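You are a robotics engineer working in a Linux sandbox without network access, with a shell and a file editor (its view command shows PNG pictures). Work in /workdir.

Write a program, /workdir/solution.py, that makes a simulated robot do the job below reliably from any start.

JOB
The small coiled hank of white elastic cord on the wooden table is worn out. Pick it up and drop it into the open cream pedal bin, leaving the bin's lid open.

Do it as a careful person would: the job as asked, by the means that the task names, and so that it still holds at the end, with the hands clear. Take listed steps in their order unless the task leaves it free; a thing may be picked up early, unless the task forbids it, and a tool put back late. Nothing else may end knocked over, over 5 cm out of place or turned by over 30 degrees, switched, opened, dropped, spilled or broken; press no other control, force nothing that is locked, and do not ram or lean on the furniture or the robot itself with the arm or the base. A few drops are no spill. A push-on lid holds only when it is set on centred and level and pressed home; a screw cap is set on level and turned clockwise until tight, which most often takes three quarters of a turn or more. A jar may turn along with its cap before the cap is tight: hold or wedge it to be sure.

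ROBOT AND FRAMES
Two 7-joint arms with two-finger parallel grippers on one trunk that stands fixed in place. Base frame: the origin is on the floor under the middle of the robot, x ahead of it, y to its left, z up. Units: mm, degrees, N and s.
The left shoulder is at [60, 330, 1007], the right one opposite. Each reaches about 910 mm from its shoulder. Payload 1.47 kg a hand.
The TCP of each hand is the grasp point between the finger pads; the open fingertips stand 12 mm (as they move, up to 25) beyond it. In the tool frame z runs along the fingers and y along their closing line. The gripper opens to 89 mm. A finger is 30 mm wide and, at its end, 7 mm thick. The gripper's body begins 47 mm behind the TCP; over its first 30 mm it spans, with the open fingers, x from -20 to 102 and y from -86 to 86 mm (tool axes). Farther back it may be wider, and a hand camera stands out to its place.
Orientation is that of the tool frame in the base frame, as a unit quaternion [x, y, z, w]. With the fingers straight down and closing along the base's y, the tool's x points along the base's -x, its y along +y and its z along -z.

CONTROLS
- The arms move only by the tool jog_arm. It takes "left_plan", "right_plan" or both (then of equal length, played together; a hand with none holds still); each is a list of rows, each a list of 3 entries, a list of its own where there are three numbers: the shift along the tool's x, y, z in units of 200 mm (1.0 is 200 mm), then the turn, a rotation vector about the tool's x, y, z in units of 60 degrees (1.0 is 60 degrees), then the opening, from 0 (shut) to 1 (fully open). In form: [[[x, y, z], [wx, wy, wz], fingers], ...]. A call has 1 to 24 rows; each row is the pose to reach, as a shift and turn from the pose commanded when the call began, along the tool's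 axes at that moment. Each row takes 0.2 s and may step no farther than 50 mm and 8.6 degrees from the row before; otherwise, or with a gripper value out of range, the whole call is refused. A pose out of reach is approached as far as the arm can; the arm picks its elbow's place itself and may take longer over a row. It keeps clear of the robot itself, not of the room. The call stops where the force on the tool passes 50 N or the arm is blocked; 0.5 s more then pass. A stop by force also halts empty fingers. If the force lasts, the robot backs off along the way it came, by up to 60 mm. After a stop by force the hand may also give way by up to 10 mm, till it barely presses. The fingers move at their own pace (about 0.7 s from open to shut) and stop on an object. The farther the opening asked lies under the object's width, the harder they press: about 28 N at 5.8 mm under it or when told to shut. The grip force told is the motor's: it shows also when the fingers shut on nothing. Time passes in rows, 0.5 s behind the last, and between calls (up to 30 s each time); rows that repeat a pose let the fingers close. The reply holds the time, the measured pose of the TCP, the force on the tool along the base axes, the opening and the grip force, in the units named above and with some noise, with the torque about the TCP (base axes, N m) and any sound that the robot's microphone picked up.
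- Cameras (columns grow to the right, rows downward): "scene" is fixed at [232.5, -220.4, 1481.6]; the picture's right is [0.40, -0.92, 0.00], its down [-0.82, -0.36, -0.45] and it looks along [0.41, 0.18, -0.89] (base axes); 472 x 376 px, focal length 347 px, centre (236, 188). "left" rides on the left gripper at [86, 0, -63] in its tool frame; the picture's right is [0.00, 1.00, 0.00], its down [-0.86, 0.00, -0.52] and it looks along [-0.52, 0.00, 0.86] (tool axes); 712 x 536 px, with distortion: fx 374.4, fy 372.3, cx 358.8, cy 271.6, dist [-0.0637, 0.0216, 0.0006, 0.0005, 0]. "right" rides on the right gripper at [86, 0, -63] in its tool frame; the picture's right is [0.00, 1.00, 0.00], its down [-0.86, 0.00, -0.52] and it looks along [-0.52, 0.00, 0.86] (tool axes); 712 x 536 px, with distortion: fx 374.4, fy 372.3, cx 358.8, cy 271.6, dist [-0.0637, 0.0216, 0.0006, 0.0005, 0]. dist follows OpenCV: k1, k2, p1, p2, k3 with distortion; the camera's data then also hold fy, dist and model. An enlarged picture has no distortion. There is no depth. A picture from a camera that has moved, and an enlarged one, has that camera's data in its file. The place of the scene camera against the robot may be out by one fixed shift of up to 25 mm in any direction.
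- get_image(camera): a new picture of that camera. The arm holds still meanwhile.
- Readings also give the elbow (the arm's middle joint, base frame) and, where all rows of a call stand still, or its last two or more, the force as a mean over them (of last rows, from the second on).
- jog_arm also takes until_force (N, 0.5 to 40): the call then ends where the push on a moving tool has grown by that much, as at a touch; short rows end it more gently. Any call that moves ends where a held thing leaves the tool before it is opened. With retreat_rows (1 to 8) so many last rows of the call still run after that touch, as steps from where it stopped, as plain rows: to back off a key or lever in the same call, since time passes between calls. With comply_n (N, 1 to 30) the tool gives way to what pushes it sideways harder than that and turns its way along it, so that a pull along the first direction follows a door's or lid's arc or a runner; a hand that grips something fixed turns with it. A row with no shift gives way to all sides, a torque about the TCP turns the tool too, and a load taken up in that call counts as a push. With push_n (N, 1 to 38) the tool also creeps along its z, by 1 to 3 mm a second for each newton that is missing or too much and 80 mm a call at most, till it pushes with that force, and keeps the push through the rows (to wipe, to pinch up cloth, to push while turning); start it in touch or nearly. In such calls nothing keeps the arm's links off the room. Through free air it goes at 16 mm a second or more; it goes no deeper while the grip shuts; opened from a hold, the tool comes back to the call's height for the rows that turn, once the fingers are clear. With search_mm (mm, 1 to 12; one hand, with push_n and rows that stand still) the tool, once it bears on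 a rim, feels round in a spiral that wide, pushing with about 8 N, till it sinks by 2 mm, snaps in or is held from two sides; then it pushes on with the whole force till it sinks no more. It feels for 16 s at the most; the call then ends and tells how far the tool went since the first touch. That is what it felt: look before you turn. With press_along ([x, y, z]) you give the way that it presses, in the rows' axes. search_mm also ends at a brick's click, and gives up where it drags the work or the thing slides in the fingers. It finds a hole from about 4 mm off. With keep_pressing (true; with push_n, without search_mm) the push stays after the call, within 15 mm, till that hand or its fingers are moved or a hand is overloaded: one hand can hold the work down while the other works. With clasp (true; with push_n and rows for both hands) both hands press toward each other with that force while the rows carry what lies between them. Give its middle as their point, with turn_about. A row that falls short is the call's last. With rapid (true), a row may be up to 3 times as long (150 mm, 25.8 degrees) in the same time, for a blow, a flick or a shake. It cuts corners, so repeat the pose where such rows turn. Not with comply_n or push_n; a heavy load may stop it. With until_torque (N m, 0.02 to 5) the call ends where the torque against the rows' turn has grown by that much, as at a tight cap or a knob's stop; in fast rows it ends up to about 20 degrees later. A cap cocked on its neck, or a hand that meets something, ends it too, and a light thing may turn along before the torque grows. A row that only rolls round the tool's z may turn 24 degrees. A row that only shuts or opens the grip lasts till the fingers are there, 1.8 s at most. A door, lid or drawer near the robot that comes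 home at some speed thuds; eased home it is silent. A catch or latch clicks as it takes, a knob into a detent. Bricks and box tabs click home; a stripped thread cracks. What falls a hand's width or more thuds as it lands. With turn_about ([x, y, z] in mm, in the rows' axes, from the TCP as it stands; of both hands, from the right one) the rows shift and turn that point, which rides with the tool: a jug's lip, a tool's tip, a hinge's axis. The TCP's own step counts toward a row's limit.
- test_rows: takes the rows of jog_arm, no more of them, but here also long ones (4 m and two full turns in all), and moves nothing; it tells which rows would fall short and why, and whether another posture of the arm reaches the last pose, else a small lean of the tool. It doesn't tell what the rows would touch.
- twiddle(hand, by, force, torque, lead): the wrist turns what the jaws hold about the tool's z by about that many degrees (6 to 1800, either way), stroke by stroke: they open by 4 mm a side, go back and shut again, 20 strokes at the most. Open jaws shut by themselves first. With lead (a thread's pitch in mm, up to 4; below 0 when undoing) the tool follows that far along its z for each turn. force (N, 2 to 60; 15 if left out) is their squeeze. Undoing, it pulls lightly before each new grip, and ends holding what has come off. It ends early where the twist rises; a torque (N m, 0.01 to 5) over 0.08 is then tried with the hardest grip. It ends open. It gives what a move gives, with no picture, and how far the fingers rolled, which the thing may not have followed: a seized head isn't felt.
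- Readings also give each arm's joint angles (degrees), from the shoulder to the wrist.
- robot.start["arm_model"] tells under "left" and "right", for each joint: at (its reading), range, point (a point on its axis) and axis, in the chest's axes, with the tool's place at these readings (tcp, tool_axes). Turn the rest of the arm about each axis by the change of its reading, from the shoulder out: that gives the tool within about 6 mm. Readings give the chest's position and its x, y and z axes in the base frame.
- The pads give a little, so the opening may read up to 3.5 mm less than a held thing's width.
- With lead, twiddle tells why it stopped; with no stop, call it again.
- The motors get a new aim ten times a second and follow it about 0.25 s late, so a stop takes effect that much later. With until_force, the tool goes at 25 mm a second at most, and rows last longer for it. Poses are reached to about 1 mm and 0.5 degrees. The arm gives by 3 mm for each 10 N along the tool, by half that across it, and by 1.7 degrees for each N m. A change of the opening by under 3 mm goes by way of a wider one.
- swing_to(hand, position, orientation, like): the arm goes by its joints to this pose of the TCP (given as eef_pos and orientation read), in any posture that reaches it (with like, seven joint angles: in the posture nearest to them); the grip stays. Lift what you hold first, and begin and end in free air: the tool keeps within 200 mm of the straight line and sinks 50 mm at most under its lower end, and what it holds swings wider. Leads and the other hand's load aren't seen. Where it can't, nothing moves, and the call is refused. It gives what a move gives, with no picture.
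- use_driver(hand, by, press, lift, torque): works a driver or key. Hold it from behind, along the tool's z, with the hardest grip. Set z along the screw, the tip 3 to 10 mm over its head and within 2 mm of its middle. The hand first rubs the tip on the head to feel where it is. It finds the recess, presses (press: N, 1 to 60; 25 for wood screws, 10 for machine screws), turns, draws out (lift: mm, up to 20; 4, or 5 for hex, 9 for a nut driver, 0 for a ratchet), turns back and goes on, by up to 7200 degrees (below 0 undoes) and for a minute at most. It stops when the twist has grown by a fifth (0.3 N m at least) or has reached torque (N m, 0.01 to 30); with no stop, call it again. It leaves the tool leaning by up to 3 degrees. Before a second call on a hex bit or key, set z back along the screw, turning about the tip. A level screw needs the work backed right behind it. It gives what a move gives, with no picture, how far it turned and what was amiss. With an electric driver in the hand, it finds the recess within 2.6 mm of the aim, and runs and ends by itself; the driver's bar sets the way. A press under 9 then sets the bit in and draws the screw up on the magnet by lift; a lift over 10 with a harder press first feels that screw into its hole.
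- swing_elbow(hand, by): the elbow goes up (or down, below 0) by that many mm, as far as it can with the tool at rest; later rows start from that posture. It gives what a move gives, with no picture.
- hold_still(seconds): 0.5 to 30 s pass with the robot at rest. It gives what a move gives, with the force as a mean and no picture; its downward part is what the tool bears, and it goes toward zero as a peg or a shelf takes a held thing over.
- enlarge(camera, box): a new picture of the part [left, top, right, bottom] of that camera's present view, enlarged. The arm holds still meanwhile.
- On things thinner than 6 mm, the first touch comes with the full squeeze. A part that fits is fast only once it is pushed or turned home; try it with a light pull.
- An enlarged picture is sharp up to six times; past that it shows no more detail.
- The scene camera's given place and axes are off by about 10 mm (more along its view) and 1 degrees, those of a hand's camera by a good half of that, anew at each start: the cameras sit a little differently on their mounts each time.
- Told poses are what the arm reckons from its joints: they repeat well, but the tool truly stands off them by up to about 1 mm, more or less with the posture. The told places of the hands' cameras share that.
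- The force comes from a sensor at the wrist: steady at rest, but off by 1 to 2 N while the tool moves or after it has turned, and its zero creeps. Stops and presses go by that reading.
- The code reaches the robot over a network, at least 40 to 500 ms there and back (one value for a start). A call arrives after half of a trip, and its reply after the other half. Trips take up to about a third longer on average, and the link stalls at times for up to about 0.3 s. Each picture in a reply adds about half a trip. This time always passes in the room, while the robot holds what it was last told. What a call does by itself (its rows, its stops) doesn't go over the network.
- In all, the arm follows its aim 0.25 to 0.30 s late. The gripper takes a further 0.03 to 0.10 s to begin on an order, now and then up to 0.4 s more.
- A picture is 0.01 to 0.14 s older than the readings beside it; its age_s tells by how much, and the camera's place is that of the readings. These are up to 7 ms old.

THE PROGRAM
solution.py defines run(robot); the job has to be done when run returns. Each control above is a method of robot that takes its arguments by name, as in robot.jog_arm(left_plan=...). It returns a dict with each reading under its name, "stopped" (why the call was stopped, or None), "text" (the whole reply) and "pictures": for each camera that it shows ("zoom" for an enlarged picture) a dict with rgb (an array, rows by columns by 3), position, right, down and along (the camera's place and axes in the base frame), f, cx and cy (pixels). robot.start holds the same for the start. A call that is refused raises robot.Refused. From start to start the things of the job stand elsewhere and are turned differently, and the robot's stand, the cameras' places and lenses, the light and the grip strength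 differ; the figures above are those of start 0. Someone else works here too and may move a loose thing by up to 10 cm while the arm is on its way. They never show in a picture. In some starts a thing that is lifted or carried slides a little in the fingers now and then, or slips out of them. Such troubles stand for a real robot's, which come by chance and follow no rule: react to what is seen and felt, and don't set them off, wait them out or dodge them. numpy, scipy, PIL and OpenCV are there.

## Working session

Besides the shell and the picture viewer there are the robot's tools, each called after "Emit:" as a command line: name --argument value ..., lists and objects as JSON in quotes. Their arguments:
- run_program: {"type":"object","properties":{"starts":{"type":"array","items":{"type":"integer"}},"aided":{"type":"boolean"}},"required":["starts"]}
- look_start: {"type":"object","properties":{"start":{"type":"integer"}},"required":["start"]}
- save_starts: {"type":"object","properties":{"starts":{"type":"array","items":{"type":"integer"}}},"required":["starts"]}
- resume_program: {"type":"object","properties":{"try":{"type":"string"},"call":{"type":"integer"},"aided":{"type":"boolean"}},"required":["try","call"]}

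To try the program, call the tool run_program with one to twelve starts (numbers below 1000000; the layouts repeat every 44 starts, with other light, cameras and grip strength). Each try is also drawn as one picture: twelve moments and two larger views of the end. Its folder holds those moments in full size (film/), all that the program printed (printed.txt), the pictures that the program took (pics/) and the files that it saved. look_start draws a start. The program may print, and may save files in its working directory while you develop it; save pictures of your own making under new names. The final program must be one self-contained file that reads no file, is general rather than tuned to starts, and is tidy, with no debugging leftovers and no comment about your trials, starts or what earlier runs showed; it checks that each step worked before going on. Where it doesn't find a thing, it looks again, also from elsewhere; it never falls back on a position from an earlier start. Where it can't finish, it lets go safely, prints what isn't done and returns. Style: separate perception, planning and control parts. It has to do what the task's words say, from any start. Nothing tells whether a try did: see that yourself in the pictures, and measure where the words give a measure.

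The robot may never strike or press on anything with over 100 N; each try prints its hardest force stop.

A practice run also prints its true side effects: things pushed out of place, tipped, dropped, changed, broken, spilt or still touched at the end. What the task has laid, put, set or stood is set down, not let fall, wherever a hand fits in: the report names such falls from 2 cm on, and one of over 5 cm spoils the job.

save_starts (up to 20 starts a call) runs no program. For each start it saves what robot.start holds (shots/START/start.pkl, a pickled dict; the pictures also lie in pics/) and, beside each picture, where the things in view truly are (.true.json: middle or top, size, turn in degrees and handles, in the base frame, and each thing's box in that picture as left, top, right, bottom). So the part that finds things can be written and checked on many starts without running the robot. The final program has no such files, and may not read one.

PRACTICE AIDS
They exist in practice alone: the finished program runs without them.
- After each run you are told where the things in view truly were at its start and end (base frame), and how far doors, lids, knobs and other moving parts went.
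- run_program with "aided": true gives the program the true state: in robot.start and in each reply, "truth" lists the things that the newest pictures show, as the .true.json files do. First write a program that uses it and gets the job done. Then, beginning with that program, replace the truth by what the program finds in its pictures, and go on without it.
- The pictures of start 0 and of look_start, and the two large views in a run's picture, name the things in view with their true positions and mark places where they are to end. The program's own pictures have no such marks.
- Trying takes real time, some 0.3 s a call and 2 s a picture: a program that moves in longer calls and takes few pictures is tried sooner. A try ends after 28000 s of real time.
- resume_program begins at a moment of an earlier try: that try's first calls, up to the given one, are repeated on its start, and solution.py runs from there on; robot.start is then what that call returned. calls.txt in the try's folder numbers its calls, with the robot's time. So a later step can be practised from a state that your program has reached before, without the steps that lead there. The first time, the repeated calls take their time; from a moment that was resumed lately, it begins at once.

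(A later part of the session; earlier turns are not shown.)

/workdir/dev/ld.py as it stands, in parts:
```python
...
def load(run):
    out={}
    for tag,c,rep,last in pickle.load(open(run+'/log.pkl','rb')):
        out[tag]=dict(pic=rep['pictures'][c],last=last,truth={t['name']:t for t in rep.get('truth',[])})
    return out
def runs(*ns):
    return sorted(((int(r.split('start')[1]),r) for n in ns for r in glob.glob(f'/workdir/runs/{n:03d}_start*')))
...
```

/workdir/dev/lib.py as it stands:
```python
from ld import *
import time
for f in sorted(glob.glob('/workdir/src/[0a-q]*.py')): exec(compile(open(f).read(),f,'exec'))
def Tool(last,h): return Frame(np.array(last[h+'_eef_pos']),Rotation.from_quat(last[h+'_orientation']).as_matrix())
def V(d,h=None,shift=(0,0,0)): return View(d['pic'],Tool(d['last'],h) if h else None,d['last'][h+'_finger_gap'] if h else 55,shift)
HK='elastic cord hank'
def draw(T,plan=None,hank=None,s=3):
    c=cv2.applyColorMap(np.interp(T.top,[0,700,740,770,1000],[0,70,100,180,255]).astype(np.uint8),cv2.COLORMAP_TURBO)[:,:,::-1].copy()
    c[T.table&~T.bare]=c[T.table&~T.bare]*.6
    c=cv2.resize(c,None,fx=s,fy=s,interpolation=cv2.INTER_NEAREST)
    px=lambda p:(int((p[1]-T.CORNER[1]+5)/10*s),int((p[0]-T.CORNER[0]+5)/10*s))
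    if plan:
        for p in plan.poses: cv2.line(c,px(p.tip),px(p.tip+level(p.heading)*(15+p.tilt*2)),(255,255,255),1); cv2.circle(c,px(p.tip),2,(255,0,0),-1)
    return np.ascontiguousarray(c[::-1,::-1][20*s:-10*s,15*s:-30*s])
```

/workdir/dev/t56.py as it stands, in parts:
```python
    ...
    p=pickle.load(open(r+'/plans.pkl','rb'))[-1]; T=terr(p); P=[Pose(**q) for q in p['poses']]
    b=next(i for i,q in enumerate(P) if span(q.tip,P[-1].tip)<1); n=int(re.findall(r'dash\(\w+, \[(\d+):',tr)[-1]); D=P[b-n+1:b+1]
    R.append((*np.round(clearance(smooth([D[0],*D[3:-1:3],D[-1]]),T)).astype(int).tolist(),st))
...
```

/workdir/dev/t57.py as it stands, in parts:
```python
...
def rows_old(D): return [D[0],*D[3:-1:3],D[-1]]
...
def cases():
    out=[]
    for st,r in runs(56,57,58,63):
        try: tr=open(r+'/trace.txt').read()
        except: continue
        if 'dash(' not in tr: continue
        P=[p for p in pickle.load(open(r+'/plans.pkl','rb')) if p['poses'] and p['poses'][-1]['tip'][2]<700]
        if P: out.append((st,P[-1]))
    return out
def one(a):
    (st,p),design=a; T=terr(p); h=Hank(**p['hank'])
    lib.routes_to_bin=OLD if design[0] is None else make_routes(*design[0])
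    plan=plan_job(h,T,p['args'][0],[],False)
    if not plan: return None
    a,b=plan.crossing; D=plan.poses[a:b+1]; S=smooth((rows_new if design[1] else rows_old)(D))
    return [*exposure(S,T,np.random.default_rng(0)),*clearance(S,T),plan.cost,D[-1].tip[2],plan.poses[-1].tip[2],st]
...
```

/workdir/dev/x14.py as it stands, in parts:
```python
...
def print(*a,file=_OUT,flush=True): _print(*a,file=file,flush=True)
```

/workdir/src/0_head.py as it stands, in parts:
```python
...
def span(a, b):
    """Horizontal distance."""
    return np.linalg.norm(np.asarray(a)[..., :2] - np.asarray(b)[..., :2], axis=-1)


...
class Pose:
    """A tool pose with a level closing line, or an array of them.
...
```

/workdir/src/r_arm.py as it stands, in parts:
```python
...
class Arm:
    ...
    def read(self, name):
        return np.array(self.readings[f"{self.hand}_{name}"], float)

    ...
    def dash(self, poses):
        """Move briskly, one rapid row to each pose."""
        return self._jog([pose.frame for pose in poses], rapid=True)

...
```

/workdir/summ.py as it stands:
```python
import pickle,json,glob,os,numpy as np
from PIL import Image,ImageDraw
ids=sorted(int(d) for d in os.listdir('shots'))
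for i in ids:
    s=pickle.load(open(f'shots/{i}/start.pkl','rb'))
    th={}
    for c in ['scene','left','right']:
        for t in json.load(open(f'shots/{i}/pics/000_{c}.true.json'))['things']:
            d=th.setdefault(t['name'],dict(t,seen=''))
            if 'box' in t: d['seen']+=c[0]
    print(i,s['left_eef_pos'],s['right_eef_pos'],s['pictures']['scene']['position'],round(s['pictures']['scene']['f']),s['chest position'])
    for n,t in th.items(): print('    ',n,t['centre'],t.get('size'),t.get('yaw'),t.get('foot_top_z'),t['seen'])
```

Emit:
run_program --starts '[156,157,158,159,160,161,189,184,195,197,179,192]'

```text
start 156: the program ran to its end; ended at 257 s after 169 calls; force stops 0; side effects: elastic hank on the floor; picture: runs/064_start156/film.png
truly, at the start (base frame, mm): elastic cord hank middle [722.0, 100.0, 753.0], turned 99.0 degrees; pedal bin middle [485.0, -338.0, 172.0], turned -56.0 degrees
truly, at the end (base frame, mm): elastic cord hank middle [663.0, -268.0, 2.0], turned 25.0 degrees; pedal bin middle [485.0, -338.0, 172.0], turned -56.0 degrees
truly, parts that move: pedal bin lid turns from 0 (shut) to 94 (open) degrees: 94 at the start, 94 to 94 on the way, 94 at the end
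Not done: putting the hank into the bin, because the hank was found neither on the table nor in the bin.

start 157: the program ran to its end; ended at 471 s after 300 calls; force stops 0; side effects: none; picture: runs/064_start157/film.png
truly, at the start (base frame, mm): elastic cord hank middle [825.0, 91.0, 753.0], turned -92.0 degrees; pedal bin middle [445.0, 97.0, 172.0], turned 38.0 degrees
truly, at the end (base frame, mm): elastic cord hank middle [523.0, 118.0, 27.0], turned 111.0 degrees; pedal bin middle [445.0, 97.0, 172.0], turned 38.0 degrees
truly, parts that move: pedal bin lid turns from 0 (shut) to 94 (open) degrees: 94 at the start, 94 to 94 on the way, 94 at the end; pedal turns from 0 (shut) to 6 (open) degrees: -0 at the start, -0 to -0 on the way, -0 at the end
Done: the hank lies in the bin.

start 158: the program ran to its end; ended at 228 s after 142 calls; force stops 0; side effects: none; picture: runs/064_start158/film.png
truly, at the start (base frame, mm): elastic cord hank middle [597.0, 297.0, 753.0], turned -68.0 degrees; pedal bin middle [562.0, -303.0, 172.0], turned -84.0 degrees; cotton square middle [775.0, 134.0, 763.0], its own corners [[671.0, 235.0, 764.0], [669.0, 42.0, 763.0], [867.0, 39.0, 763.0], [868.0, 232.0, 763.0]], 100% lying open; wool pressing mat middle [780.0, 138.0, 756.0], turned -90.0 degrees
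truly, at the end (base frame, mm): elastic cord hank middle [605.0, -376.0, 26.0], turned 51.0 degrees; pedal bin middle [562.0, -303.0, 172.0], turned -84.0 degrees
truly, parts that move: die press lever turns from 0 (shut) to 36 (open) degrees: -0 at the start, -0 to -0 on the way, -0 at the end; pedal bin lid turns from 0 (shut) to 94 (open) degrees: 94 at the start, 94 to 94 on the way, 94 at the end; left craft cupboard door turns from 0 (shut) to 108 (open) degrees: 0 at the start, 0 to 0 on the way, 0 at the end
Done: the hank lies in the bin.

start 159: the program ran to its end; ended at 198 s after 118 calls; force stops 0; side effects: none; picture: runs/064_start159/film.png
truly, at the start (base frame, mm): elastic cord hank middle [764.0, 58.0, 753.0], turned -168.0 degrees; pedal bin middle [552.0, -112.0, 172.0], turned 20.0 degrees; sponge middle [805.0, -479.0, 816.0]; cotton square middle [890.0, -64.0, 763.0], its own corners [[888.0, 81.0, 764.0], [751.0, -54.0, 763.0], [888.0, -196.0, 763.0], [1026.0, -60.0, 763.0]], 100% lying open; wool pressing mat middle [897.0, -65.0, 756.0], turned -135.0 degrees
truly, at the end (base frame, mm): elastic cord hank middle [577.0, -130.0, 26.0], turned -82.0 degrees; pedal bin middle [552.0, -112.0, 172.0], turned 20.0 degrees
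truly, parts that move: pedal bin lid turns from 0 (shut) to 94 (open) degrees: 94 at the start, 94 to 94 on the way, 94 at the end; left craft cupboard door turns from 0 (shut) to 108 (open) degrees: 0 at the start, 0 to 0 on the way, 0 at the end; pedal turns from 0 (shut) to 6 (open) degrees: -0 at the start, -0 to -0 on the way, -0 at the end
Done: the hank lies in the bin.

start 160: the program ran to its end; ended at 122 s after 81 calls; force stops 0; side effects: elastic hank was dropped, not set down; picture: runs/064_start160/film.png
truly, at the start (base frame, mm): elastic cord hank middle [783.0, 125.0, 753.0], turned -36.0 degrees; pedal bin middle [381.0, 67.0, 172.0], turned 56.0 degrees
truly, at the end (base frame, mm): elastic cord hank middle [451.0, 112.0, 27.0], turned 67.0 degrees; pedal bin middle [381.0, 67.0, 172.0], turned 56.0 degrees
truly, parts that move: pedal bin lid turns from 0 (shut) to 94 (open) degrees: 94 at the start, 94 to 94 on the way, 94 at the end
Done: the hank lies in the bin.

start 161: the program ran to its end; ended at 272 s after 156 calls; force stops 0; side effects: none; picture: runs/064_start161/film.png
truly, at the start (base frame, mm): elastic cord hank middle [747.0, 6.0, 753.0], turned -54.0 degrees; pedal bin middle [414.0, -225.0, 172.0], turned -3.0 degrees; sponge middle [876.0, -550.0, 816.0]
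truly, at the end (base frame, mm): elastic cord hank middle [341.0, -276.0, 26.0], turned 28.0 degrees; pedal bin middle [414.0, -225.0, 172.0], turned -3.0 degrees
truly, parts that move: pedal bin lid turns from 0 (shut) to 94 (open) degrees: 94 at the start, 94 to 94 on the way, 94 at the end; pedal turns from 0 (shut) to 6 (open) degrees: -0 at the start, -0 to -0 on the way, -0 at the end; left craft cupboard door turns from 0 (shut) to 108 (open) degrees: 0 at the start, 0 to 0 on the way, 0 at the end
Done: the hank lies in the bin.

start 189: the program ran to its end; ended at 197 s after 101 calls; force stops 0; side effects: none; picture: runs/064_start189/film.png
truly, at the start (base frame, mm): elastic cord hank middle [759.0, 61.0, 753.0], turned 98.0 degrees; pedal bin middle [729.0, -303.0, 172.0], turned 151.0 degrees
truly, at the end (base frame, mm): elastic cord hank middle [673.0, -317.0, 27.0], turned -21.0 degrees; pedal bin middle [729.0, -303.0, 172.0], turned 151.0 degrees
truly, parts that move: pedal bin lid turns from 0 (shut) to 94 (open) degrees: 93.6 at the start, 93.6 to 93.6 on the way, 93.6 at the end; left craft cupboard door turns from 0 (shut) to 108 (open) degrees: -0 at the start, -0 to -0 on the way, -0 at the end; pedal turns from 0 (shut) to 6 (open) degrees: -0 at the start, -0 to -0 on the way, -0 at the end
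Done: the hank lies in the bin.

start 184: the program ran to its end; ended at 207 s after 122 calls; force stops 0; side effects: elastic hank was dropped, not set down; picture: runs/064_start184/film.png
truly, at the start (base frame, mm): elastic cord hank middle [735.0, 210.0, 753.0], turned -162.0 degrees; pedal bin middle [682.0, -163.0, 172.0], turned -65.0 degrees; sponge middle [840.0, -515.0, 816.0]
truly, at the end (base frame, mm): elastic cord hank middle [696.0, -136.0, 27.0], turned 14.0 degrees; pedal bin middle [682.0, -163.0, 172.0], turned -65.0 degrees
truly, parts that move: pedal bin lid turns from 0 (shut) to 94 (open) degrees: 94 at the start, 94 to 94 on the way, 94 at the end
Done: the hank lies in the bin.

start 195: the program ran to its end; ended at 258 s after 169 calls; force stops 0; side effects: elastic hank was dropped, not set down; picture: runs/064_start195/film.png
truly, at the start (base frame, mm): elastic cord hank middle [798.0, 105.0, 753.0], turned 140.0 degrees; pedal bin middle [560.0, -130.0, 172.0], turned 112.0 degrees
truly, at the end (base frame, mm): elastic cord hank middle [549.0, -183.0, 27.0], turned -40.0 degrees; pedal bin middle [560.0, -130.0, 172.0], turned 112.0 degrees
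truly, parts that move: pedal bin lid turns from 0 (shut) to 94 (open) degrees: 94 at the start, 94 to 94 on the way, 94 at the end
Done: the hank lies in the bin.

start 197: the program ran to its end; ended at 114 s after 78 calls; force stops 0; side effects: none; picture: runs/064_start197/film.png
truly, at the start (base frame, mm): elastic cord hank middle [737.0, 348.0, 753.0], turned -48.0 degrees; pedal bin middle [433.0, -171.0, 172.0], turned -108.0 degrees
truly, at the end (base frame, mm): elastic cord hank middle [402.0, -181.0, 27.0], turned -18.0 degrees; pedal bin middle [433.0, -171.0, 172.0], turned -109.0 degrees
truly, parts that move: pedal bin lid turns from 0 (shut) to 94 (open) degrees: 94 at the start, 94 to 94 on the way, 94 at the end; pedal turns from 0 (shut) to 6 (open) degrees: -0 at the start, -0 to -0 on the way, -0 at the end
Done: the hank lies in the bin.

start 179: the program ran to its end; ended at 130 s after 88 calls; force stops 0; side effects: elastic hank was dropped, not set down; picture: runs/064_start179/film.png
truly, at the start (base frame, mm): elastic cord hank middle [464.0, 632.0, 753.0], turned -26.0 degrees; pedal bin middle [581.0, -58.0, 172.0], turned 77.0 degrees; die press lever middle [584.0, 768.0, 881.0], turned to -0.0 degrees (shut 0.0, open 36.0); tailor's chalk middle [338.0, 808.0, 753.0], turned -25.0 degrees; stiff felt square middle [629.0, 665.0, 751.0], turned -51.0 degrees; cotton square middle [736.0, 502.0, 763.0], its own corners [[590.0, 500.0, 764.0], [726.0, 362.0, 763.0], [868.0, 499.0, 763.0], [732.0, 637.0, 763.0]], 100% lying open
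truly, at the end (base frame, mm): elastic cord hank middle [569.0, -86.0, 26.0], turned 168.0 degrees; pedal bin middle [581.0, -58.0, 172.0], turned 77.0 degrees; die press lever middle [584.0, 768.0, 881.0], turned to -0.0 degrees (shut 0.0, open 36.0); tailor's chalk middle [338.0, 808.0, 753.0], turned -25.0 degrees
truly, parts that move: die press lever turns from 0 (shut) to 36 (open) degrees: -0 at the start, -0 to -0 on the way, -0 at the end; pedal bin lid turns from 0 (shut) to 94 (open) degrees: 94 at the start, 94 to 94 on the way, 94 at the end
Done: the hank lies in the bin.

start 192: the program ran to its end; ended at 457 s after 257 calls; force stops 0; side effects: elastic hank was dropped, not set down; picture: runs/064_start192/film.png
truly, at the start (base frame, mm): elastic cord hank middle [909.0, 168.0, 753.0], turned -164.0 degrees; pedal bin middle [606.0, -255.0, 172.0], turned -69.0 degrees; sponge middle [876.0, -550.0, 816.0]
truly, at the end (base frame, mm): elastic cord hank middle [649.0, -344.0, 26.0], turned 161.0 degrees; pedal bin middle [606.0, -255.0, 172.0], turned -69.0 degrees
truly, parts that move: pedal bin lid turns from 0 (shut) to 94 (open) degrees: 94 at the start, 94 to 94 on the way, 94 at the end
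Done: the hank lies in the bin.
```

```bash
cd /workdir; for r in runs/064_start*; do echo == $r; grep -B1 'dash(' $r/trace.txt | cut -c1-230 | sed 's/stopped in //; s/the held thing left the tool; the comman/LEFT/'; done; python dev/summ.py 64 | cut -c1-200
```

```text
== runs/064_start156
    #104 t171.3 jog_arm right n5 [543.7, -237.4, 718.3] ask 22.8 gap 24.8 gf 0.0 F [-0.8, -4.7, -3.0] el [ 250. -303. 1234.] row 4 (right hand): the held thing left the tool; the comma ['heard: thud, thud']
  dash(right, [5: ..Pose([ 482. -328.  599.] 24 0)]) -> False
== runs/064_start157
    #108 jog_arm REFUSED row 1 steps farther than a row can; nothing moved
  dash(right, [4: ..Pose([450.  88. 599.] 42 0)]) -> False
--
    #173 jog_arm REFUSED row 1 steps farther than a row can; nothing moved
  dash(right, [4: ..Pose([450.  88. 599.] 42 0)]) -> False
--
    #233 jog_arm REFUSED row 1 steps farther than a row can; nothing moved
  dash(right, [4: ..Pose([450.  88. 599.] 42 0)]) -> False
--
    #291 t455.1 jog_arm right n4 [449.5, 88.8, 625.4] ask 23.1 gap 26.0 gf 6.5 F [0.4, -0.6, 0.4] el [ 257. -149. 1138.]  
  dash(right, [4: ..Pose([450.  88. 599.] 30 0)]) -> True
== runs/064_start158
    #123 t199.8 jog_arm right n5 [561.4, -296.7, 625.9] ask 23.0 gap 22.8 gf 0.1 F [0.1, -0.6, 0.2] el [ 306. -332. 1174.] row 5 (right hand): the held thing left the tool; the comma ['heard: thud']
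  dash(right, [5: ..Pose([ 562. -300.  599.] 72 5)]) -> False
== runs/064_start159
    #109 t182.1 jog_arm right n4 [546.7, -107.5, 623.6] ask 24.3 gap 26.2 gf 6.7 F [-0.2, 0.2, 0.2] el [ 296. -229. 1158.]  
  dash(right, [4: ..Pose([ 546. -108.  599.] 12 0)]) -> True
== runs/064_start160
    #62 t92.0 jog_arm left n4 [486.6, 90.8, 739.3] ask 22.4 gap 22.0 gf 0.2 F [4.3, -3.9, 5.5] el [ 242.  310. 1242.] row 4 (left hand): LEFT ['heard: thud']
  dash(left, [4: ..Pose([382.  68. 599.] -138 15)]) -> False
== runs/064_start161
    #147 t256.9 jog_arm right n4 [417.2, -219.9, 625.9] ask 23.8 gap 25.5 gf 5.7 F [-0.3, 0.1, -0.4] el [ 265. -268. 1214.]  
  dash(right, [4: ..Pose([ 418. -220.  599.] 30 0)]) -> True
== runs/064_start179
    #68 t99.9 jog_arm left n4 [580.8, -55.2, 625.3] ask 22.5 gap 22.4 gf 0.2 F [-0.1, -0.2, -0.2] el [ 292.  158. 1080.] row 4 (left hand): LEFT ['heard: thud']
  dash(left, [4: ..Pose([578. -56. 599.] -54 0)]) -> False
== runs/064_start184
    #103 t180.9 jog_arm right n4 [710.4, -145.9, 838.3] ask 23.3 gap 22.4 gf 0.3 F [9.1, -4.1, 21.0] el [ 269. -318. 1218.] row 3 (right hand): the held thing left the tool; the comma ['heard: thud']
  dash(right, [4: ..Pose([ 682. -156.  599.] 36 40)]) -> False
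== runs/064_start189
    #92 t178.3 jog_arm right n4 [713.5, -298.0, 621.2] ask 22.8 gap 25.2 gf 7.4 F [-0.2, 0.1, -0.3] el [ 327. -223. 1084.]  
  dash(right, [4: ..Pose([ 722. -300.  599.] -18 20)]) -> True
== runs/064_start192
    #238 t426.8 jog_arm right n4 [723.9, -103.5, 833.2] ask 22.6 gap 25.3 gf 0.4 F [1.0, -0.9, 5.6] el [ 296. -252. 1169.] row 2 (right hand): the held thing left the tool; the comma ['heard: thud, thud']
  dash(right, [4: ..Pose([ 598. -260.  599.] 30 0)]) -> False
== runs/064_start195
    #149 t227.5 jog_arm left n4 [613.8, -32.5, 738.5] ask 22.7 gap 22.5 gf 0.1 F [-3.1, -1.2, -7.0] el [ 293.  191. 1129.] row 4 (left hand): LEFT ['heard: thud']
  dash(left, [4: ..Pose([ 558. -128.  599.] -72 0)]) -> False
== runs/064_start197
    #69 t97.2 jog_arm left n4 [435.6, -155.4, 623.2] ask 22.4 gap 25.2 gf 7.2 F [-0.1, 0.8, 0.7] el [ 147.   55. 1079.]  
  dash(left, [4: ..Pose([ 438. -156.  599.] -24 0)]) -> True
064_start156 surveys 13 
     720,101,751 l>r c0.51 h-102 t5 z792 t5 pinch 25.2/8.3 
     679,4,755 r c0.11 h30 t0 z380 t0 pinch 25.2/7.1 LEFT@[543.7, -237.4, 718.3] DROPFAIL band- cord- notinbinTraceback (most recent call last):
  File "/workdir/dev/summ.py", line 7, in <module>
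    if 'jog_arm' in s: last=re.search(r'gap (\S+) gf (\S+)',s).expand(r'\1/\2')
                            ^^^^^^^^^^^^^^^^^^^^^^^^^^^^^^^^^^^^^^^^^
AttributeError: 'NoneType' object has no attribute 'expand'
```

```bash
cd /workdir; sed -i "s/if 'jog_arm' in s: last/if 'jog_arm' in s and 'REFUSED' not in s: last/" dev/summ.py; python dev/summ.py 64 | cut -c1-200; cat dev/t53.py
```

```text
064_start156 surveys 13 
     720,101,751 l>r c0.51 h-102 t5 z792 t5 pinch 25.2/8.3 
     679,4,755 r c0.11 h30 t0 z380 t0 pinch 25.2/7.1 LEFT@[543.7, -237.4, 718.3] DROPFAIL band- cord- notinbin
064_start157 surveys 14 
     828,87,750 l>r c0.52 h30 t40 z792 t40 pinch 27.3/6.3 
     677,64,752 r c0.21 h24 t10 z380 t0 pinch 25.1/7.8 REFUSED DROPFAIL 
     666,63,753 r c0.21 h12 t5 z380 t0 pinch 25.1/7.2 REFUSED DROPFAIL 
     655,63,753 r c0.18 h6 t5 z380 t0 pinch 25.1/6.2 REFUSED DROPFAIL 
     645,65,752 r c0.18 h0 t0 z380 t0 pinch 26.0/7.5 band+ ok
064_start158 surveys 8 
     595,301,750 l>r c0.51 h84 t0 z792 t0 PICKFAIL 
     534,316,752 l>r c0.54 h-90 t0 z794 t0 pinch 25.7/8.2 
     477,101,751 r c0.15 h36 t0 z380 t5 pinch 25.9/7.1 LEFT@[561.4, -296.7, 625.9] DROPFAIL band+
064_start159 surveys 5 
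     763,58,749 l>r c0.56 h-30 t30 z790 t30 pinch 27.2/8.0 
     634,92,753 r c0.14 h30 t5 z380 t0 pinch 26.2/7.6 band+ ok
064_start160 surveys 6 
     782,123,747 l c0.45 h-60 t15 z380 t15 pinch 24.9/6.2 LEFT@[486.6, 90.8, 739.3] DROPFAIL band+
064_start161 surveys 7 
     744,4,752 l>r c0.69 h-78 t20 z794 t20 pinch 25.2/6.7 LEFT@[735.7, 9.0, 815.7] 
     738,16,752 l>r c0.56 h-66 t15 z794 t15 pinch 25.2/6.3 
     662,26,751 r c0.10 h30 t0 z380 t0 pinch 25.9/6.1 band+ ok
064_start179 surveys 6 
     461,633,750 l c0.47 h-54 t0 z424 t5 pinch 25.3/6.9 LEFT@[580.8, -55.2, 625.3] DROPFAIL band+
064_start184 surveys 7 
     734,211,754 l>r c0.70 h-12 t0 z796 t0 pinch 25.1/7.3 
     687,73,755 r c0.32 h24 t10 z380 t40 pinch 25.5/7.0 LEFT@[710.4, -145.9, 838.3] DROPFAIL band+
064_start189 surveys 6 
     756,61,749 r>r c0.57 h60 t25 z791 t25 PICKFAIL 
     666,63,750 r c0.34 h84 t5 z380 t20 pinch 25.2/7.9 band+ ok
064_start192 surveys 12 
     905,168,755 l>r c0.60 h-12 t45 z797 t45 pinch 25.3/8.1 LEFT@[732.5, 1.8, 816.4] 
     823,114,750 l>r c0.69 h-18 t30 z792 t30 pinch 20.8/0.0! PICKFAIL 
     825,117,752 l>r c0.67 h-6 t20 z794 t20 pinch 24.3/6.9 LEFT@[742.8, 4.2, 817.4] 
     735,-16,753 l>r c0.61 h-48 t15 z795 t15 pinch 24.3/8.4 
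     699,32,752 r c0.19 h30 t10 z380 t0 pinch 25.0/8.1 LEFT@[723.9, -103.5, 833.2] DROPFAIL band+
064_start195 surveys 9 
     794,108,746 l>l c0.58 h-60 t20 z788 t20 pinch 25.2/8.0 
     717,397,753 l c0.20 h6 t0 z380 t25 pinch 25.2/8.5 LEFT@[712.0, 136.3, 818.2] LEFT@[711.9, 136.4, 818.0] DROPFAIL 
     728,124,753 l c0.24 h-72 t0 z380 t25 pinch 25.6/7.6 LEFT@[613.8, -32.5, 738.5] DROPFAIL band+
064_start197 surveys 4 
     729,349,750 l c0.30 h-78 t0 z380 t0 pinch 25.6/7.3 band+ ok
import re,glob,numpy as np,collections
tot=collections.defaultdict(lambda:[0,0,0.,0.]); nst=0; nslip=0
for r in sorted(glob.glob('/workdir/runs/05[678]_*')+glob.glob('/workdir/runs/06[3-9]_*')):
    L=open(r+'/trace.txt').read().split('\n'); held=False; ev=[]; p0=t0=None
    for i,l in enumerate(L):
        s=l.strip()
        m=re.match(r'#\d+ t(\S+) (\w+) \w+ n(\d+) \[([^]]*)\] ask (\S+) gap (\S+) gf (\S+)',s)
        if s.startswith('pinch(') and s.endswith('True'): held=True; first=True
        if m:
            t=float(m[1]); p=np.array(m[4].split(','),float)
            if held and float(m[5])>50: held=False
            if held and m[2]=='jog_arm':
                lost=float(m[7])<1; d=np.linalg.norm(p-p0)
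                kind='dash' if L[i+1].strip().startswith('dash') else 'lift' if first else 'sink' if p[2]<p0[2]-15 else 'carry'
                ev.append((kind,lost,d,int(m[3])*.2+.5)); first=False
                if lost: held=False
            p0,t0=p,t
    nst+=1
    if any(e[1] for e in ev):
        nslip+=1
    for k,l,d,t in ev: x=tot[k]; x[0]+=1; x[1]+=l; x[2]+=d; x[3]+=t
print(nst,nslip)
for k,x in tot.items(): print(k,'legs',x[0],'lost',x[1],f'{x[2]/1000:.1f} m {x[3]:.0f} s; per m {x[1]/x[2]*1000:.2f} per s {x[1]/x[3]:.3f}')
```

```bash
cd /workdir; head -c 1500 runs/064_start160/calls.txt; echo; sed -n 58,64p runs/064_start160/calls.txt | cut -c1-600; cat > dev/t60.py <<'E'
from t57 import *
R=[]
for st,r in runs(56,57,58,63,64):
    tr=open(r+'/trace.txt').read(); L=tr.split('\n')
    PL=pickle.load(open(r+'/plans.pkl','rb')); k=-1
    other=sum('held thing left' in l and not L[i+1].strip().startswith('dash') for i,l in enumerate(L))
    for i,l in enumerate(L):
        s=l.strip()
        if s.startswith('plan_job'): k+=1
        if s.startswith('dash(') and 'REFUSED' not in L[i-1]:
            m=re.search(r'n(\d+) \[([^]]*)\].*gf (\S+)',L[i-1]); lost=float(m[3])<1
            j=max(j for j in range(i-1) if 'jog_arm' in L[j]); gf=float(re.search(r'gf (\S+)',L[j])[1])
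            P=[Pose(**q) for q in PL[k]['poses']]; n=int(re.search(r'\[(\d+):',s)[1]) if re.search(r'\[(\d+):',s) else 3
            if '/064' in r:
                step=142; acc=np.nan
            else:
                b=next(i for i,q in enumerate(P) if span(q.tip,P[-1].tip)<1); D=P[b-n+1:b+1]; X=np.array([q.tip for q in [D[0],*rows_old(D),D[-1]]])
                step=np.linalg.norm(np.diff(X,axis=0),axis=1).max(); acc=np.linalg.norm(np.diff(X,2,axis=0),axis=1).max()
            R.append((round(step),round(acc) if acc==acc else 0,'LOST' if lost else '',other,gf,st,m[2] if lost else ''))
for x in sorted(R): print(*x)
E
cd dev; python t60.py
```

```text
1 1.4 s jog_arm
2 2.5 s jog_arm
3 4.2 s jog_arm
4 5.5 s jog_arm
5 9.4 s swing_to
6 13.1 s swing_to
7 13.2 s get_image
8 15.9 s swing_to
9 17.7 s hold_still
10 17.9 s get_image
11 19.2 s jog_arm
12 21.1 s hold_still
13 21.2 s get_image
14 23.4 s swing_to
15 25.3 s hold_still
16 25.5 s get_image
17 26.8 s jog_arm
18 28.7 s hold_still
19 28.8 s get_image
20 31.5 s hold_still
21 31.7 s get_image
22 32.1 s enlarge
23 35.3 s swing_to
24 35.5 s get_image
25 35.9 s enlarge
26 38.1 s swing_to
27 40.0 s hold_still
28 40.2 s get_image
29 41.6 s jog_arm
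30 43.4 s hold_still
31 43.6 s get_image
32 47.1 s swing_to
33 48.9 s hold_still
34 49.1 s get_image
35 50.4 s jog_arm
36 52.3 s hold_still
37 52.4 s get_image
38 57.0 s jog_arm
39 58.8 s hold_still
40 58.9 s get_image
41 61.2 s jog_arm
42 65.3 s jog_arm
43 67.2 s hold_still
44 67.4 s get_image
45 68.9 s jog_arm
46 70.7 s hold_still
47 71.6 s jog_arm
48 73.2 s jog_arm
49 74.5 s jog_arm
50 75.8 s jog_arm
51 77.0 s jog_arm
52 78.3 s jog_arm
53 79.6 s jog_arm
54 80.9 s jog_arm
55 82.1 s jog_arm
56 83.6 s jog_arm
57 85.3 s jog_arm
58 86.5 s jog_arm
59 87.8 s jog_arm
60 89.0 s jog_arm
61 90.6 s jog_arm
62 92.0 s jog_arm
63 93.1 s jog_arm
64 94.7 s jog_arm
65 98.0 s jog_arm
66 100.9 s swing_to
67 102.8 s hold_still
68 102.9 s get_image
69 105.0 s jog_arm
70 106.9 s hold_still
71 107.0 s get_image
72 111.2 s swing_to
73 113.0 s hold_still
74 113.2 s get_image
75 114.5 s jog_arm
76 116.3 s hold_still
77 116.5 s get_image
78 119.2 s hold_still
79 
58 86.5 s jog_arm
59 87.8 s jog_arm
60 89.0 s jog_arm
61 90.6 s jog_arm
62 92.0 s jog_arm
63 93.1 s jog_arm
64 94.7 s jog_arm
111 111  0 7.7 140 
112 112  0 7.5 115 
113 113  1 7.4 113 
117 117  0 8.0 148 
118 118  0 8.6 106 
119 117  0 8.0 21 
119 119  1 6.5 107 
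121 121  1 7.3 3 
122 119  0 8.9 109 
122 122  0 8.2 110 
123 123  1 6.9 15 
123 123  1 8.1 0 
123 123  4 9.6 112 
124 120  1 7.9 111 
124 124  0 7.1 132 
124 124  1 6.9 117 
124 124 LOST 2 8.0 100 408.3, -176.2, 662.9
125 125  0 7.6 114 
125 125 LOST 1 10.4 26 552.4, -298.7, 666.3
126 126  1 7.1 89 
126 126 LOST 1 1.2 89 419.9, -194.1, 787.3
127 124  1 6.7 108 
127 127  0 7.2 133 
127 127  1 6.5 101 
128 128  1 7.9 105 
128 128 LOST 2 6.8 103 530.6, -412.2, 664.2
132 122 LOST 3 8.3 145 723.0, -291.1, 678.2
132 132  0 5.4 143 
132 132  0 6.1 146 
132 132  0 6.6 134 
132 132  0 6.6 142 
132 132  0 7.3 151 
132 132  0 7.6 110 
132 132  0 7.6 149 
132 132  0 7.6 153 
132 132  0 7.8 144 
132 132  0 7.9 139 
132 132  0 7.9 141 
132 132  0 7.9 155 
132 132  0 8.2 135 
132 132  0 9.7 147 
132 132  2 6.9 154 
132 132 LOST 0 6.1 148 712.1, -96.5, 834.4
132 132 LOST 0 7.0 116 432.5, 80.0, 706.0
132 132 LOST 0 7.1 136 634.6, -80.4, 806.4
132 132 LOST 0 8.2 137 372.7, -224.7, 664.8
132 132 LOST 1 6.3 150 550.1, 92.4, 818.9
132 132 LOST 1 6.6 152 498.1, -137.1, 665.4
142 0  0 6.9 157 
142 0  0 7.0 197 
142 0  0 7.6 159 
142 0  0 7.9 189 
142 0  1 6.3 161 
142 0 LOST 0 5.9 160 486.6, 90.8, 739.3
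142 0 LOST 0 6.4 179 580.8, -55.2, 625.3
142 0 LOST 0 6.5 184 710.4, -145.9, 838.3
142 0 LOST 0 6.8 156 543.7, -237.4, 718.3
142 0 LOST 0 6.9 158 561.4, -296.7, 625.9
142 0 LOST 2 7.5 195 613.8, -32.5, 738.5
142 0 LOST 2 8.4 192 723.9, -103.5, 833.2
```

```bash
cd /workdir; cat > dev/x14.py <<'E'
import numpy as np
from scipy.spatial.transform import Rotation
def run(robot):
    L=robot.hold_still(seconds=0.5); h=max(('left','right'),key=lambda h:L[h+'_grip_force'])
    ask=(L[h+'_finger_gap']-L[h+'_grip_force']/3.3-0.4)
    ask=ASK.get(round(L[h+'_eef_pos'][0]),ask)
    p0=np.array(L[h+'_eef_pos']); R=Rotation.from_quat(L[h+'_orientation']).as_matrix(); print(h,p0,L[h+'_finger_gap'],L[h+'_grip_force'],ask)
    d=np.array([0,1.,0]); C=np.array([[0,0,0],d*90+(0,0,200),d*220+(0,0,200)])
    def go(C,step,**k):
        m=np.cumsum([0,*np.linalg.norm(np.diff(C,axis=0),axis=1)]); u=np.arange(step,m[-1]+2*step,step)
        X=np.transpose([np.interp(u,m,v) for v in C.T])-C[0]
        L=robot.jog_arm(**{h+'_plan':[[(x@R/200).tolist(),[0,0,0],ask/88.9] for x in X]},**k)
        print(step,L['time_s'],np.round(L[h+'_eef_pos']-p0),L[h+'_finger_gap'],L[h+'_grip_force'],(L['stopped'] or '')[:70])
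        return not L['stopped']
    for step in [47]*2+[95,115,130]+[142]*5:
        if not(go(C,47) and go(C[::-1],step,rapid=step>50)): return
E
for s in 156 158 160 179 184; do grep -B4 'dash(' runs/064_start$s/trace.txt | grep jog_arm | head -1 | cut -c1-120; done
```

```text
    #104 t171.3 jog_arm right n5 [543.7, -237.4, 718.3] ask 22.8 gap 24.8 gf 0.0 F [-0.8, -4.7, -3.0] el [ 250. -303. 12
    #122 t198.1 jog_arm right n1 [508.9, 81.2, 818.2] ask 23.0 gap 25.9 gf 6.9 F [0.3, 0.3, 0.3] el [ 218. -185. 1213.] 
    #61 t90.6 jog_arm left n3 [698.1, 147.1, 812.8] ask 22.4 gap 24.9 gf 5.9 F [-0.4, -0.2, -0.1] el [ 296.  306. 1187.]
    #67 t98.2 jog_arm left n9 [559.9, 270.0, 816.7] ask 22.5 gap 25.3 gf 6.4 F [0.4, 0.2, -0.2] el [ 200.  306. 1269.]  
    #102 t179.1 jog_arm right n3 [744.1, 6.9, 821.6] ask 23.3 gap 25.5 gf 6.5 F [-0.1, 0.3, -0.2] el [ 311. -204. 1107.]
```

```bash
cd /workdir; grep '#103 ' runs/064_start156/trace.txt | cut -c1-120; (cat dev/x14.py; echo 'ASK={509:23.0,698:22.4,560:22.5,744:23.3}') > solution.py
```

```text
    #103 t169.6 jog_arm right n1 [683.2, 3.4, 819.4] ask 22.8 gap 25.2 gf 6.8 F [0.0, 0.0, 0.2] el [ 313. -206. 1103.]  
```

Emit:
resume_program --try "runs/064_start179" --call 67

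```text
start 179: the program ran to its end; ended at 104 s after 3 calls; force stops 0; side effects: none; picture: runs/065_start179/film.png
truly, at the start (base frame, mm): elastic cord hank middle [464.0, 632.0, 753.0], turned -26.0 degrees; pedal bin middle [581.0, -58.0, 172.0], turned 77.0 degrees; die press lever middle [584.0, 768.0, 881.0], turned to -0.0 degrees (shut 0.0, open 36.0); tailor's chalk middle [338.0, 808.0, 753.0], turned -25.0 degrees; stiff felt square middle [629.0, 665.0, 751.0], turned -51.0 degrees; cotton square middle [736.0, 502.0, 763.0], its own corners [[590.0, 500.0, 764.0], [726.0, 362.0, 763.0], [868.0, 499.0, 763.0], [732.0, 637.0, 763.0]], 100% lying open
truly, at the end (base frame, mm): elastic cord hank middle [560.0, 402.0, 753.0], turned -23.0 degrees; pedal bin middle [581.0, -58.0, 172.0], turned 77.0 degrees; cotton square middle [736.0, 502.0, 763.0], its own corners [[590.0, 500.0, 764.0], [726.0, 362.0, 763.0], [868.0, 499.0, 763.0], [732.0, 637.0, 763.0]], 100% lying open; wool pressing mat middle [737.0, 508.0, 756.0], turned -45.0 degrees; stiff felt square middle [629.0, 665.0, 751.0], turned -51.0 degrees; stiff felt square middle [677.0, 713.0, 751.0], turned -42.0 degrees
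truly, parts that move: die press lever turns from 0 (shut) to 36 (open) degrees: -0 at the start, -0 to -0 on the way, -0 at the end
left [559.8 269.9 816.7] 25.3 6.5 22.5
47 101.8 [  0. 220. 200.] 25.3 6.5 
47 103.8 [-3. 35. 79.] 22.4 0.1 stopped in row 7 (left hand): the held thing left the tool; the comman
```

Emit:
resume_program --try "runs/064_start158" --call 122

```text
start 158: the program ran to its end; ended at 204 s after 3 calls; force stops 0; side effects: elastic hank on the floor; picture: runs/066_start158/film.png
truly, at the start (base frame, mm): elastic cord hank middle [597.0, 297.0, 753.0], turned -68.0 degrees; pedal bin middle [562.0, -303.0, 172.0], turned -84.0 degrees; cotton square middle [775.0, 134.0, 763.0], its own corners [[671.0, 235.0, 764.0], [669.0, 42.0, 763.0], [867.0, 39.0, 763.0], [868.0, 232.0, 763.0]], 100% lying open; wool pressing mat middle [780.0, 138.0, 756.0], turned -90.0 degrees
truly, at the end (base frame, mm): elastic cord hank middle [472.0, -72.0, 394.0], turned 84.0 degrees; pedal bin middle [562.0, -303.0, 172.0], turned -84.0 degrees; cotton square middle [775.0, 134.0, 763.0], its own corners [[671.0, 235.0, 764.0], [669.0, 42.0, 763.0], [867.0, 39.0, 763.0], [868.0, 232.0, 763.0]], 100% lying open; wool pressing mat middle [780.0, 138.0, 756.0], turned -90.0 degrees
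right [509.   80.9 818.1] 25.9 6.7 23.0
47 201.8 [  0.  94. 189.] 25.9 6.6 
47 204.2 [ -1. -93.  63.] 22.8 0.1 stopped in row 8 (right hand): the held thing left the tool; the comma
```

Emit:
resume_program --try "runs/064_start184" --call 102

```text
start 184: the program ran to its end; ended at 184 s after 3 calls; force stops 0; side effects: none; picture: runs/067_start184/film.png
truly, at the start (base frame, mm): elastic cord hank middle [735.0, 210.0, 753.0], turned -162.0 degrees; pedal bin middle [682.0, -163.0, 172.0], turned -65.0 degrees; sponge middle [840.0, -515.0, 816.0]
truly, at the end (base frame, mm): elastic cord hank middle [750.0, -81.0, 764.0], turned 150.0 degrees; pedal bin middle [682.0, -163.0, 172.0], turned -65.0 degrees; cotton square middle [926.0, -100.0, 763.0], its own corners [[924.0, 46.0, 764.0], [786.0, -90.0, 763.0], [923.0, -231.0, 763.0], [1061.0, -96.0, 763.0]], 100% lying open; wool pressing mat middle [932.0, -100.0, 756.0], turned -135.0 degrees; stiff felt square middle [1089.0, 7.0, 751.0], turned -141.0 degrees; stiff felt square middle [1137.0, -41.0, 751.0], turned -132.0 degrees; pedal bin lid middle [816.0, -100.0, 474.0], turned to 94.0 degrees (shut 0.0, open 94.0)
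truly, parts that move: pedal bin lid turns from 0 (shut) to 94 (open) degrees: 94 at the start, 94 to 94 on the way, 94 at the end
right [744.3   6.8 821.7] 25.5 6.9 23.3
47 182.5 [-1. 33. 74.] 25.5 6.6 
47 183.8 [  0. -32.  72.] 22.4 0.0 stopped in row 3 (right hand): the held thing left the tool; the comma
```

Emit:
resume_program --try "runs/064_start160" --call 61

```text
start 160: the program ran to its end; ended at 94 s after 2 calls; force stops 0; side effects: none; picture: runs/068_start160/film.png
truly, at the start (base frame, mm): elastic cord hank middle [783.0, 125.0, 753.0], turned -36.0 degrees; pedal bin middle [381.0, 67.0, 172.0], turned 56.0 degrees
truly, at the end (base frame, mm): elastic cord hank middle [942.0, 308.0, 760.0], turned 126.0 degrees; pedal bin middle [381.0, 67.0, 172.0], turned 56.0 degrees; cotton square middle [926.0, -29.0, 763.0], its own corners [[924.0, 117.0, 764.0], [786.0, -19.0, 763.0], [923.0, -161.0, 763.0], [1061.0, -25.0, 763.0]], 100% lying open; wool pressing mat middle [932.0, -30.0, 756.0], turned -135.0 degrees
left [698.3 147.2 812.9] 24.9 6.1 22.4
47 93.5 [  1.  82. 172.] 22.0 0.0 stopped in row 6 (left hand): the held thing left the tool; the comman
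```

Emit:
resume_program --try "runs/064_start156" --call 103

```text
start 156: the program ran to its end; ended at 174 s after 3 calls; force stops 0; side effects: none; picture: runs/069_start156/film.png
truly, at the start (base frame, mm): elastic cord hank middle [722.0, 100.0, 753.0], turned 99.0 degrees; pedal bin middle [485.0, -338.0, 172.0], turned -56.0 degrees
truly, at the end (base frame, mm): elastic cord hank middle [706.0, -81.0, 753.0], turned 136.0 degrees; pedal bin middle [485.0, -338.0, 172.0], turned -56.0 degrees; cotton square middle [926.0, -170.0, 763.0], its own corners [[924.0, -25.0, 764.0], [786.0, -160.0, 763.0], [923.0, -302.0, 763.0], [1061.0, -166.0, 763.0]], 100% lying open; wool pressing mat middle [932.0, -171.0, 756.0], turned -135.0 degrees; pedal bin lid middle [608.0, -255.0, 474.0], turned to 94.0 degrees (shut 0.0, open 94.0)
truly, parts that move: pedal bin lid turns from 0 (shut) to 94 (open) degrees: 94 at the start, 94 to 94 on the way, 94 at the end
right [683.3   3.6 819.4] 25.2 6.7 22.76969696969697
47 172.6 [-2. 21. 50.] 25.2 6.5 
47 174.4 [  -0. -102.   44.] 25.6 0.1 stopped in row 5 (right hand): the held thing left the tool; the comma
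```

```bash
cd /workdir; cat dev/x10.py; for r in runs/054_*; do echo == $r; cut -c1-170 $r/printed.txt | head -40; done | head -120
```

```text
# ---- experiment: spoon hold
_SH=[]
def _snap(arm,tag):
    r=arm.robot.enlarge(camera=arm.hand,box=[250,300,470,466]); f=arm.frame
    t=[t for t in r.get('truth',[]) if t['name'][:3]=='ela']
    loc=(np.array(t[0]['centre'])-f.origin)@f.axes if t else None
    _SH.append((tag,float(arm.readings['time_s']),r['pictures']['zoom']['rgb'][::2,::2],loc,float(arm.read('finger_gap')),float(arm.read('grip_force')))); _LOG.clear()
    return f"{arm.read('finger_gap')}{'' if loc is None else '['+','.join(f'{x:.0f}' for x in loc)+']'}"
def _go(arm,a,b,spin):
    R=Frame(np.zeros(3),Rotation.from_euler('z',spin,degrees=True).as_matrix())
    fs=[p.frame.then(R) for p in paced([a,*b],47.)]
    return all(arm._jog(fs[i:i+24]) for i in range(0,len(fs),24))
def _exp(robot):
    job=Job(robot); _LOG.clear()
    for arm in job.arms.values(): arm.set_gap(OPEN_GAP); arm.rise()
    job.find_bin(); place=None; hand=None; home=None; S=SHOULDERS['left']; arm=job.arms['left']; hank=None
    cases=list(CASES)
    try:
      for cyc in range(len(CASES)+6):
        if not cases: break
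        top,carry,n=cases[0]
        if hank is None:
            job.hand,job.place=hand,place; hank=job.look_for_hank(); hand=job.hand
            if place is not None: print('   moved',int(span(place,hank.centre)))
            T=job.terrain=Terrain(job.clouds.values(),job.bin,job.table_height)
            if hand!='left': job.survey('left',hank.centre); hand='left'
        if home is None:
            cs=T.cells.reshape(-1,3); ps=Pose(cs+[0,0,190],bearing(S,cs),np.full(len(cs),112.))
            d=T.depth_in(T.table).clip(0,170).ravel()+T.depth_in(T.bare).clip(0,50).ravel()-np.abs(span(cs,S)-690).clip(min=20)*1.5-1e3*~in_the_clear('left',ps,T)
            home=cs[d.argmax()]; print('home',home,d.max(),span(home,S))
        c=grasp_costs('left',hank,T)
        offs=wrap(hank.side*(HEADINGS+90-hank.yaw)-62,180)
        c=np.where(c<NEVER,np.abs(offs)+np.abs(TILTS)+np.abs(HEADINGS-bearing(S,hank.centre))/30,NEVER)
        k=np.unravel_index(c.argmin(),c.shape); place=hank.centre
        above=Pose(at_height(hank.centre,hank.ground+45),HEADINGS[k],TILTS[k])
        if not job.pick_up(arm,hank,above): print(cyc,'no pick'); hank=None; continue
        h=float(bearing(S,home)); spin=90 if above.heading<h else -90
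        tail_left=(hank.outline[0]-hank.centre)@level(above.heading+90)>0
        low='tail' if tail_left==(spin>0) else 'loop'
        head=f"C{cyc} {low} top {top} carry {carry}"; out=[]
        H=Pose(at_height(home,above.tip[2]),h,0.); H1=Pose(H.tip+[0,0,25],h,50.); H2=Pose(H.tip+[0,0,145],h,top); P=Pose(H.tip+[0,0,85],h,carry)
        ok=arm.follow([replace(H,heading=h-spin)]) and arm.holds(); stage='way'; t0=arm.readings['time_s']; turned_=ok
        if ok: stage='turn'; ok=_go(arm,H,[H1,H2],spin) and arm.holds(); out.append(_snap(arm,head)+f" j6 {arm.read('joint angles')[5]}")
        if ok:
            stage='topple'; arm.set_gap(31); arm.set_gap(31); out.append(_snap(arm,head)); arm.set_gap(0); arm.set_gap(0); out.append(_snap(arm,head))
            ok=arm.read('finger_gap')>2
        if ok: stage='back'; ok=_go(arm,H2,[P],spin)
        if ok:
          cases.pop(0); stage='carry'; t0=arm.readings['time_s']
          for rep in range(n):
            ok=_go(arm,P,[replace(P,tip=P.tip+[0,y,0]) for y in (-130,0,130,0)],spin); st=arm.readings['stopped']
            out.append(_snap(arm,head)+('S' if st else ''))
            arm.aim=arm.frame; arm.set_gap(0)
            ok=arm.read('finger_gap')>2
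            if not ok: break
            if st: arm.settle(); f=P.frame.then(Frame(np.zeros(3),Rotation.from_euler('z',spin,degrees=True).as_matrix())); arm._jog([Frame(arm.aim.origin+(f.origin-arm.aim.origin)*s,f.axes) for s in (.25,.5,.75,1)])
        print(head,'OK' if ok else 'LOST '+stage,round(arm.readings['time_s']-t0,1),' '.join(out),(arm.readings['stopped'] or '')[:60])
        place=arm.frame.origin
        if turned_:
            z=arm.frame.axes[:,2]; here=Pose(arm.frame.carry((0,0,TIP_SHUT)),h,float(np.degrees(np.arctan2(z@level(h),-z[2])))); arm.aim=arm.frame
            _go(arm,here,[H1,H],spin); place=H.tip
        arm.set_gap(OPEN_GAP); hank=None
    except Halt as e: print('halt',e)
    finally: pickle.dump(_SH,open('shots.pkl','wb'))
_run=_exp
_print=print; _OUT=open('res.txt','w')
def print(*a,file=_OUT,flush=True): _print(*a,file=file,flush=True)
CASES=[(112,90,6),(112,70,6),(112,90,6),(112,70,6)]
== runs/054_start101
== runs/054_start103
== runs/054_start21
```

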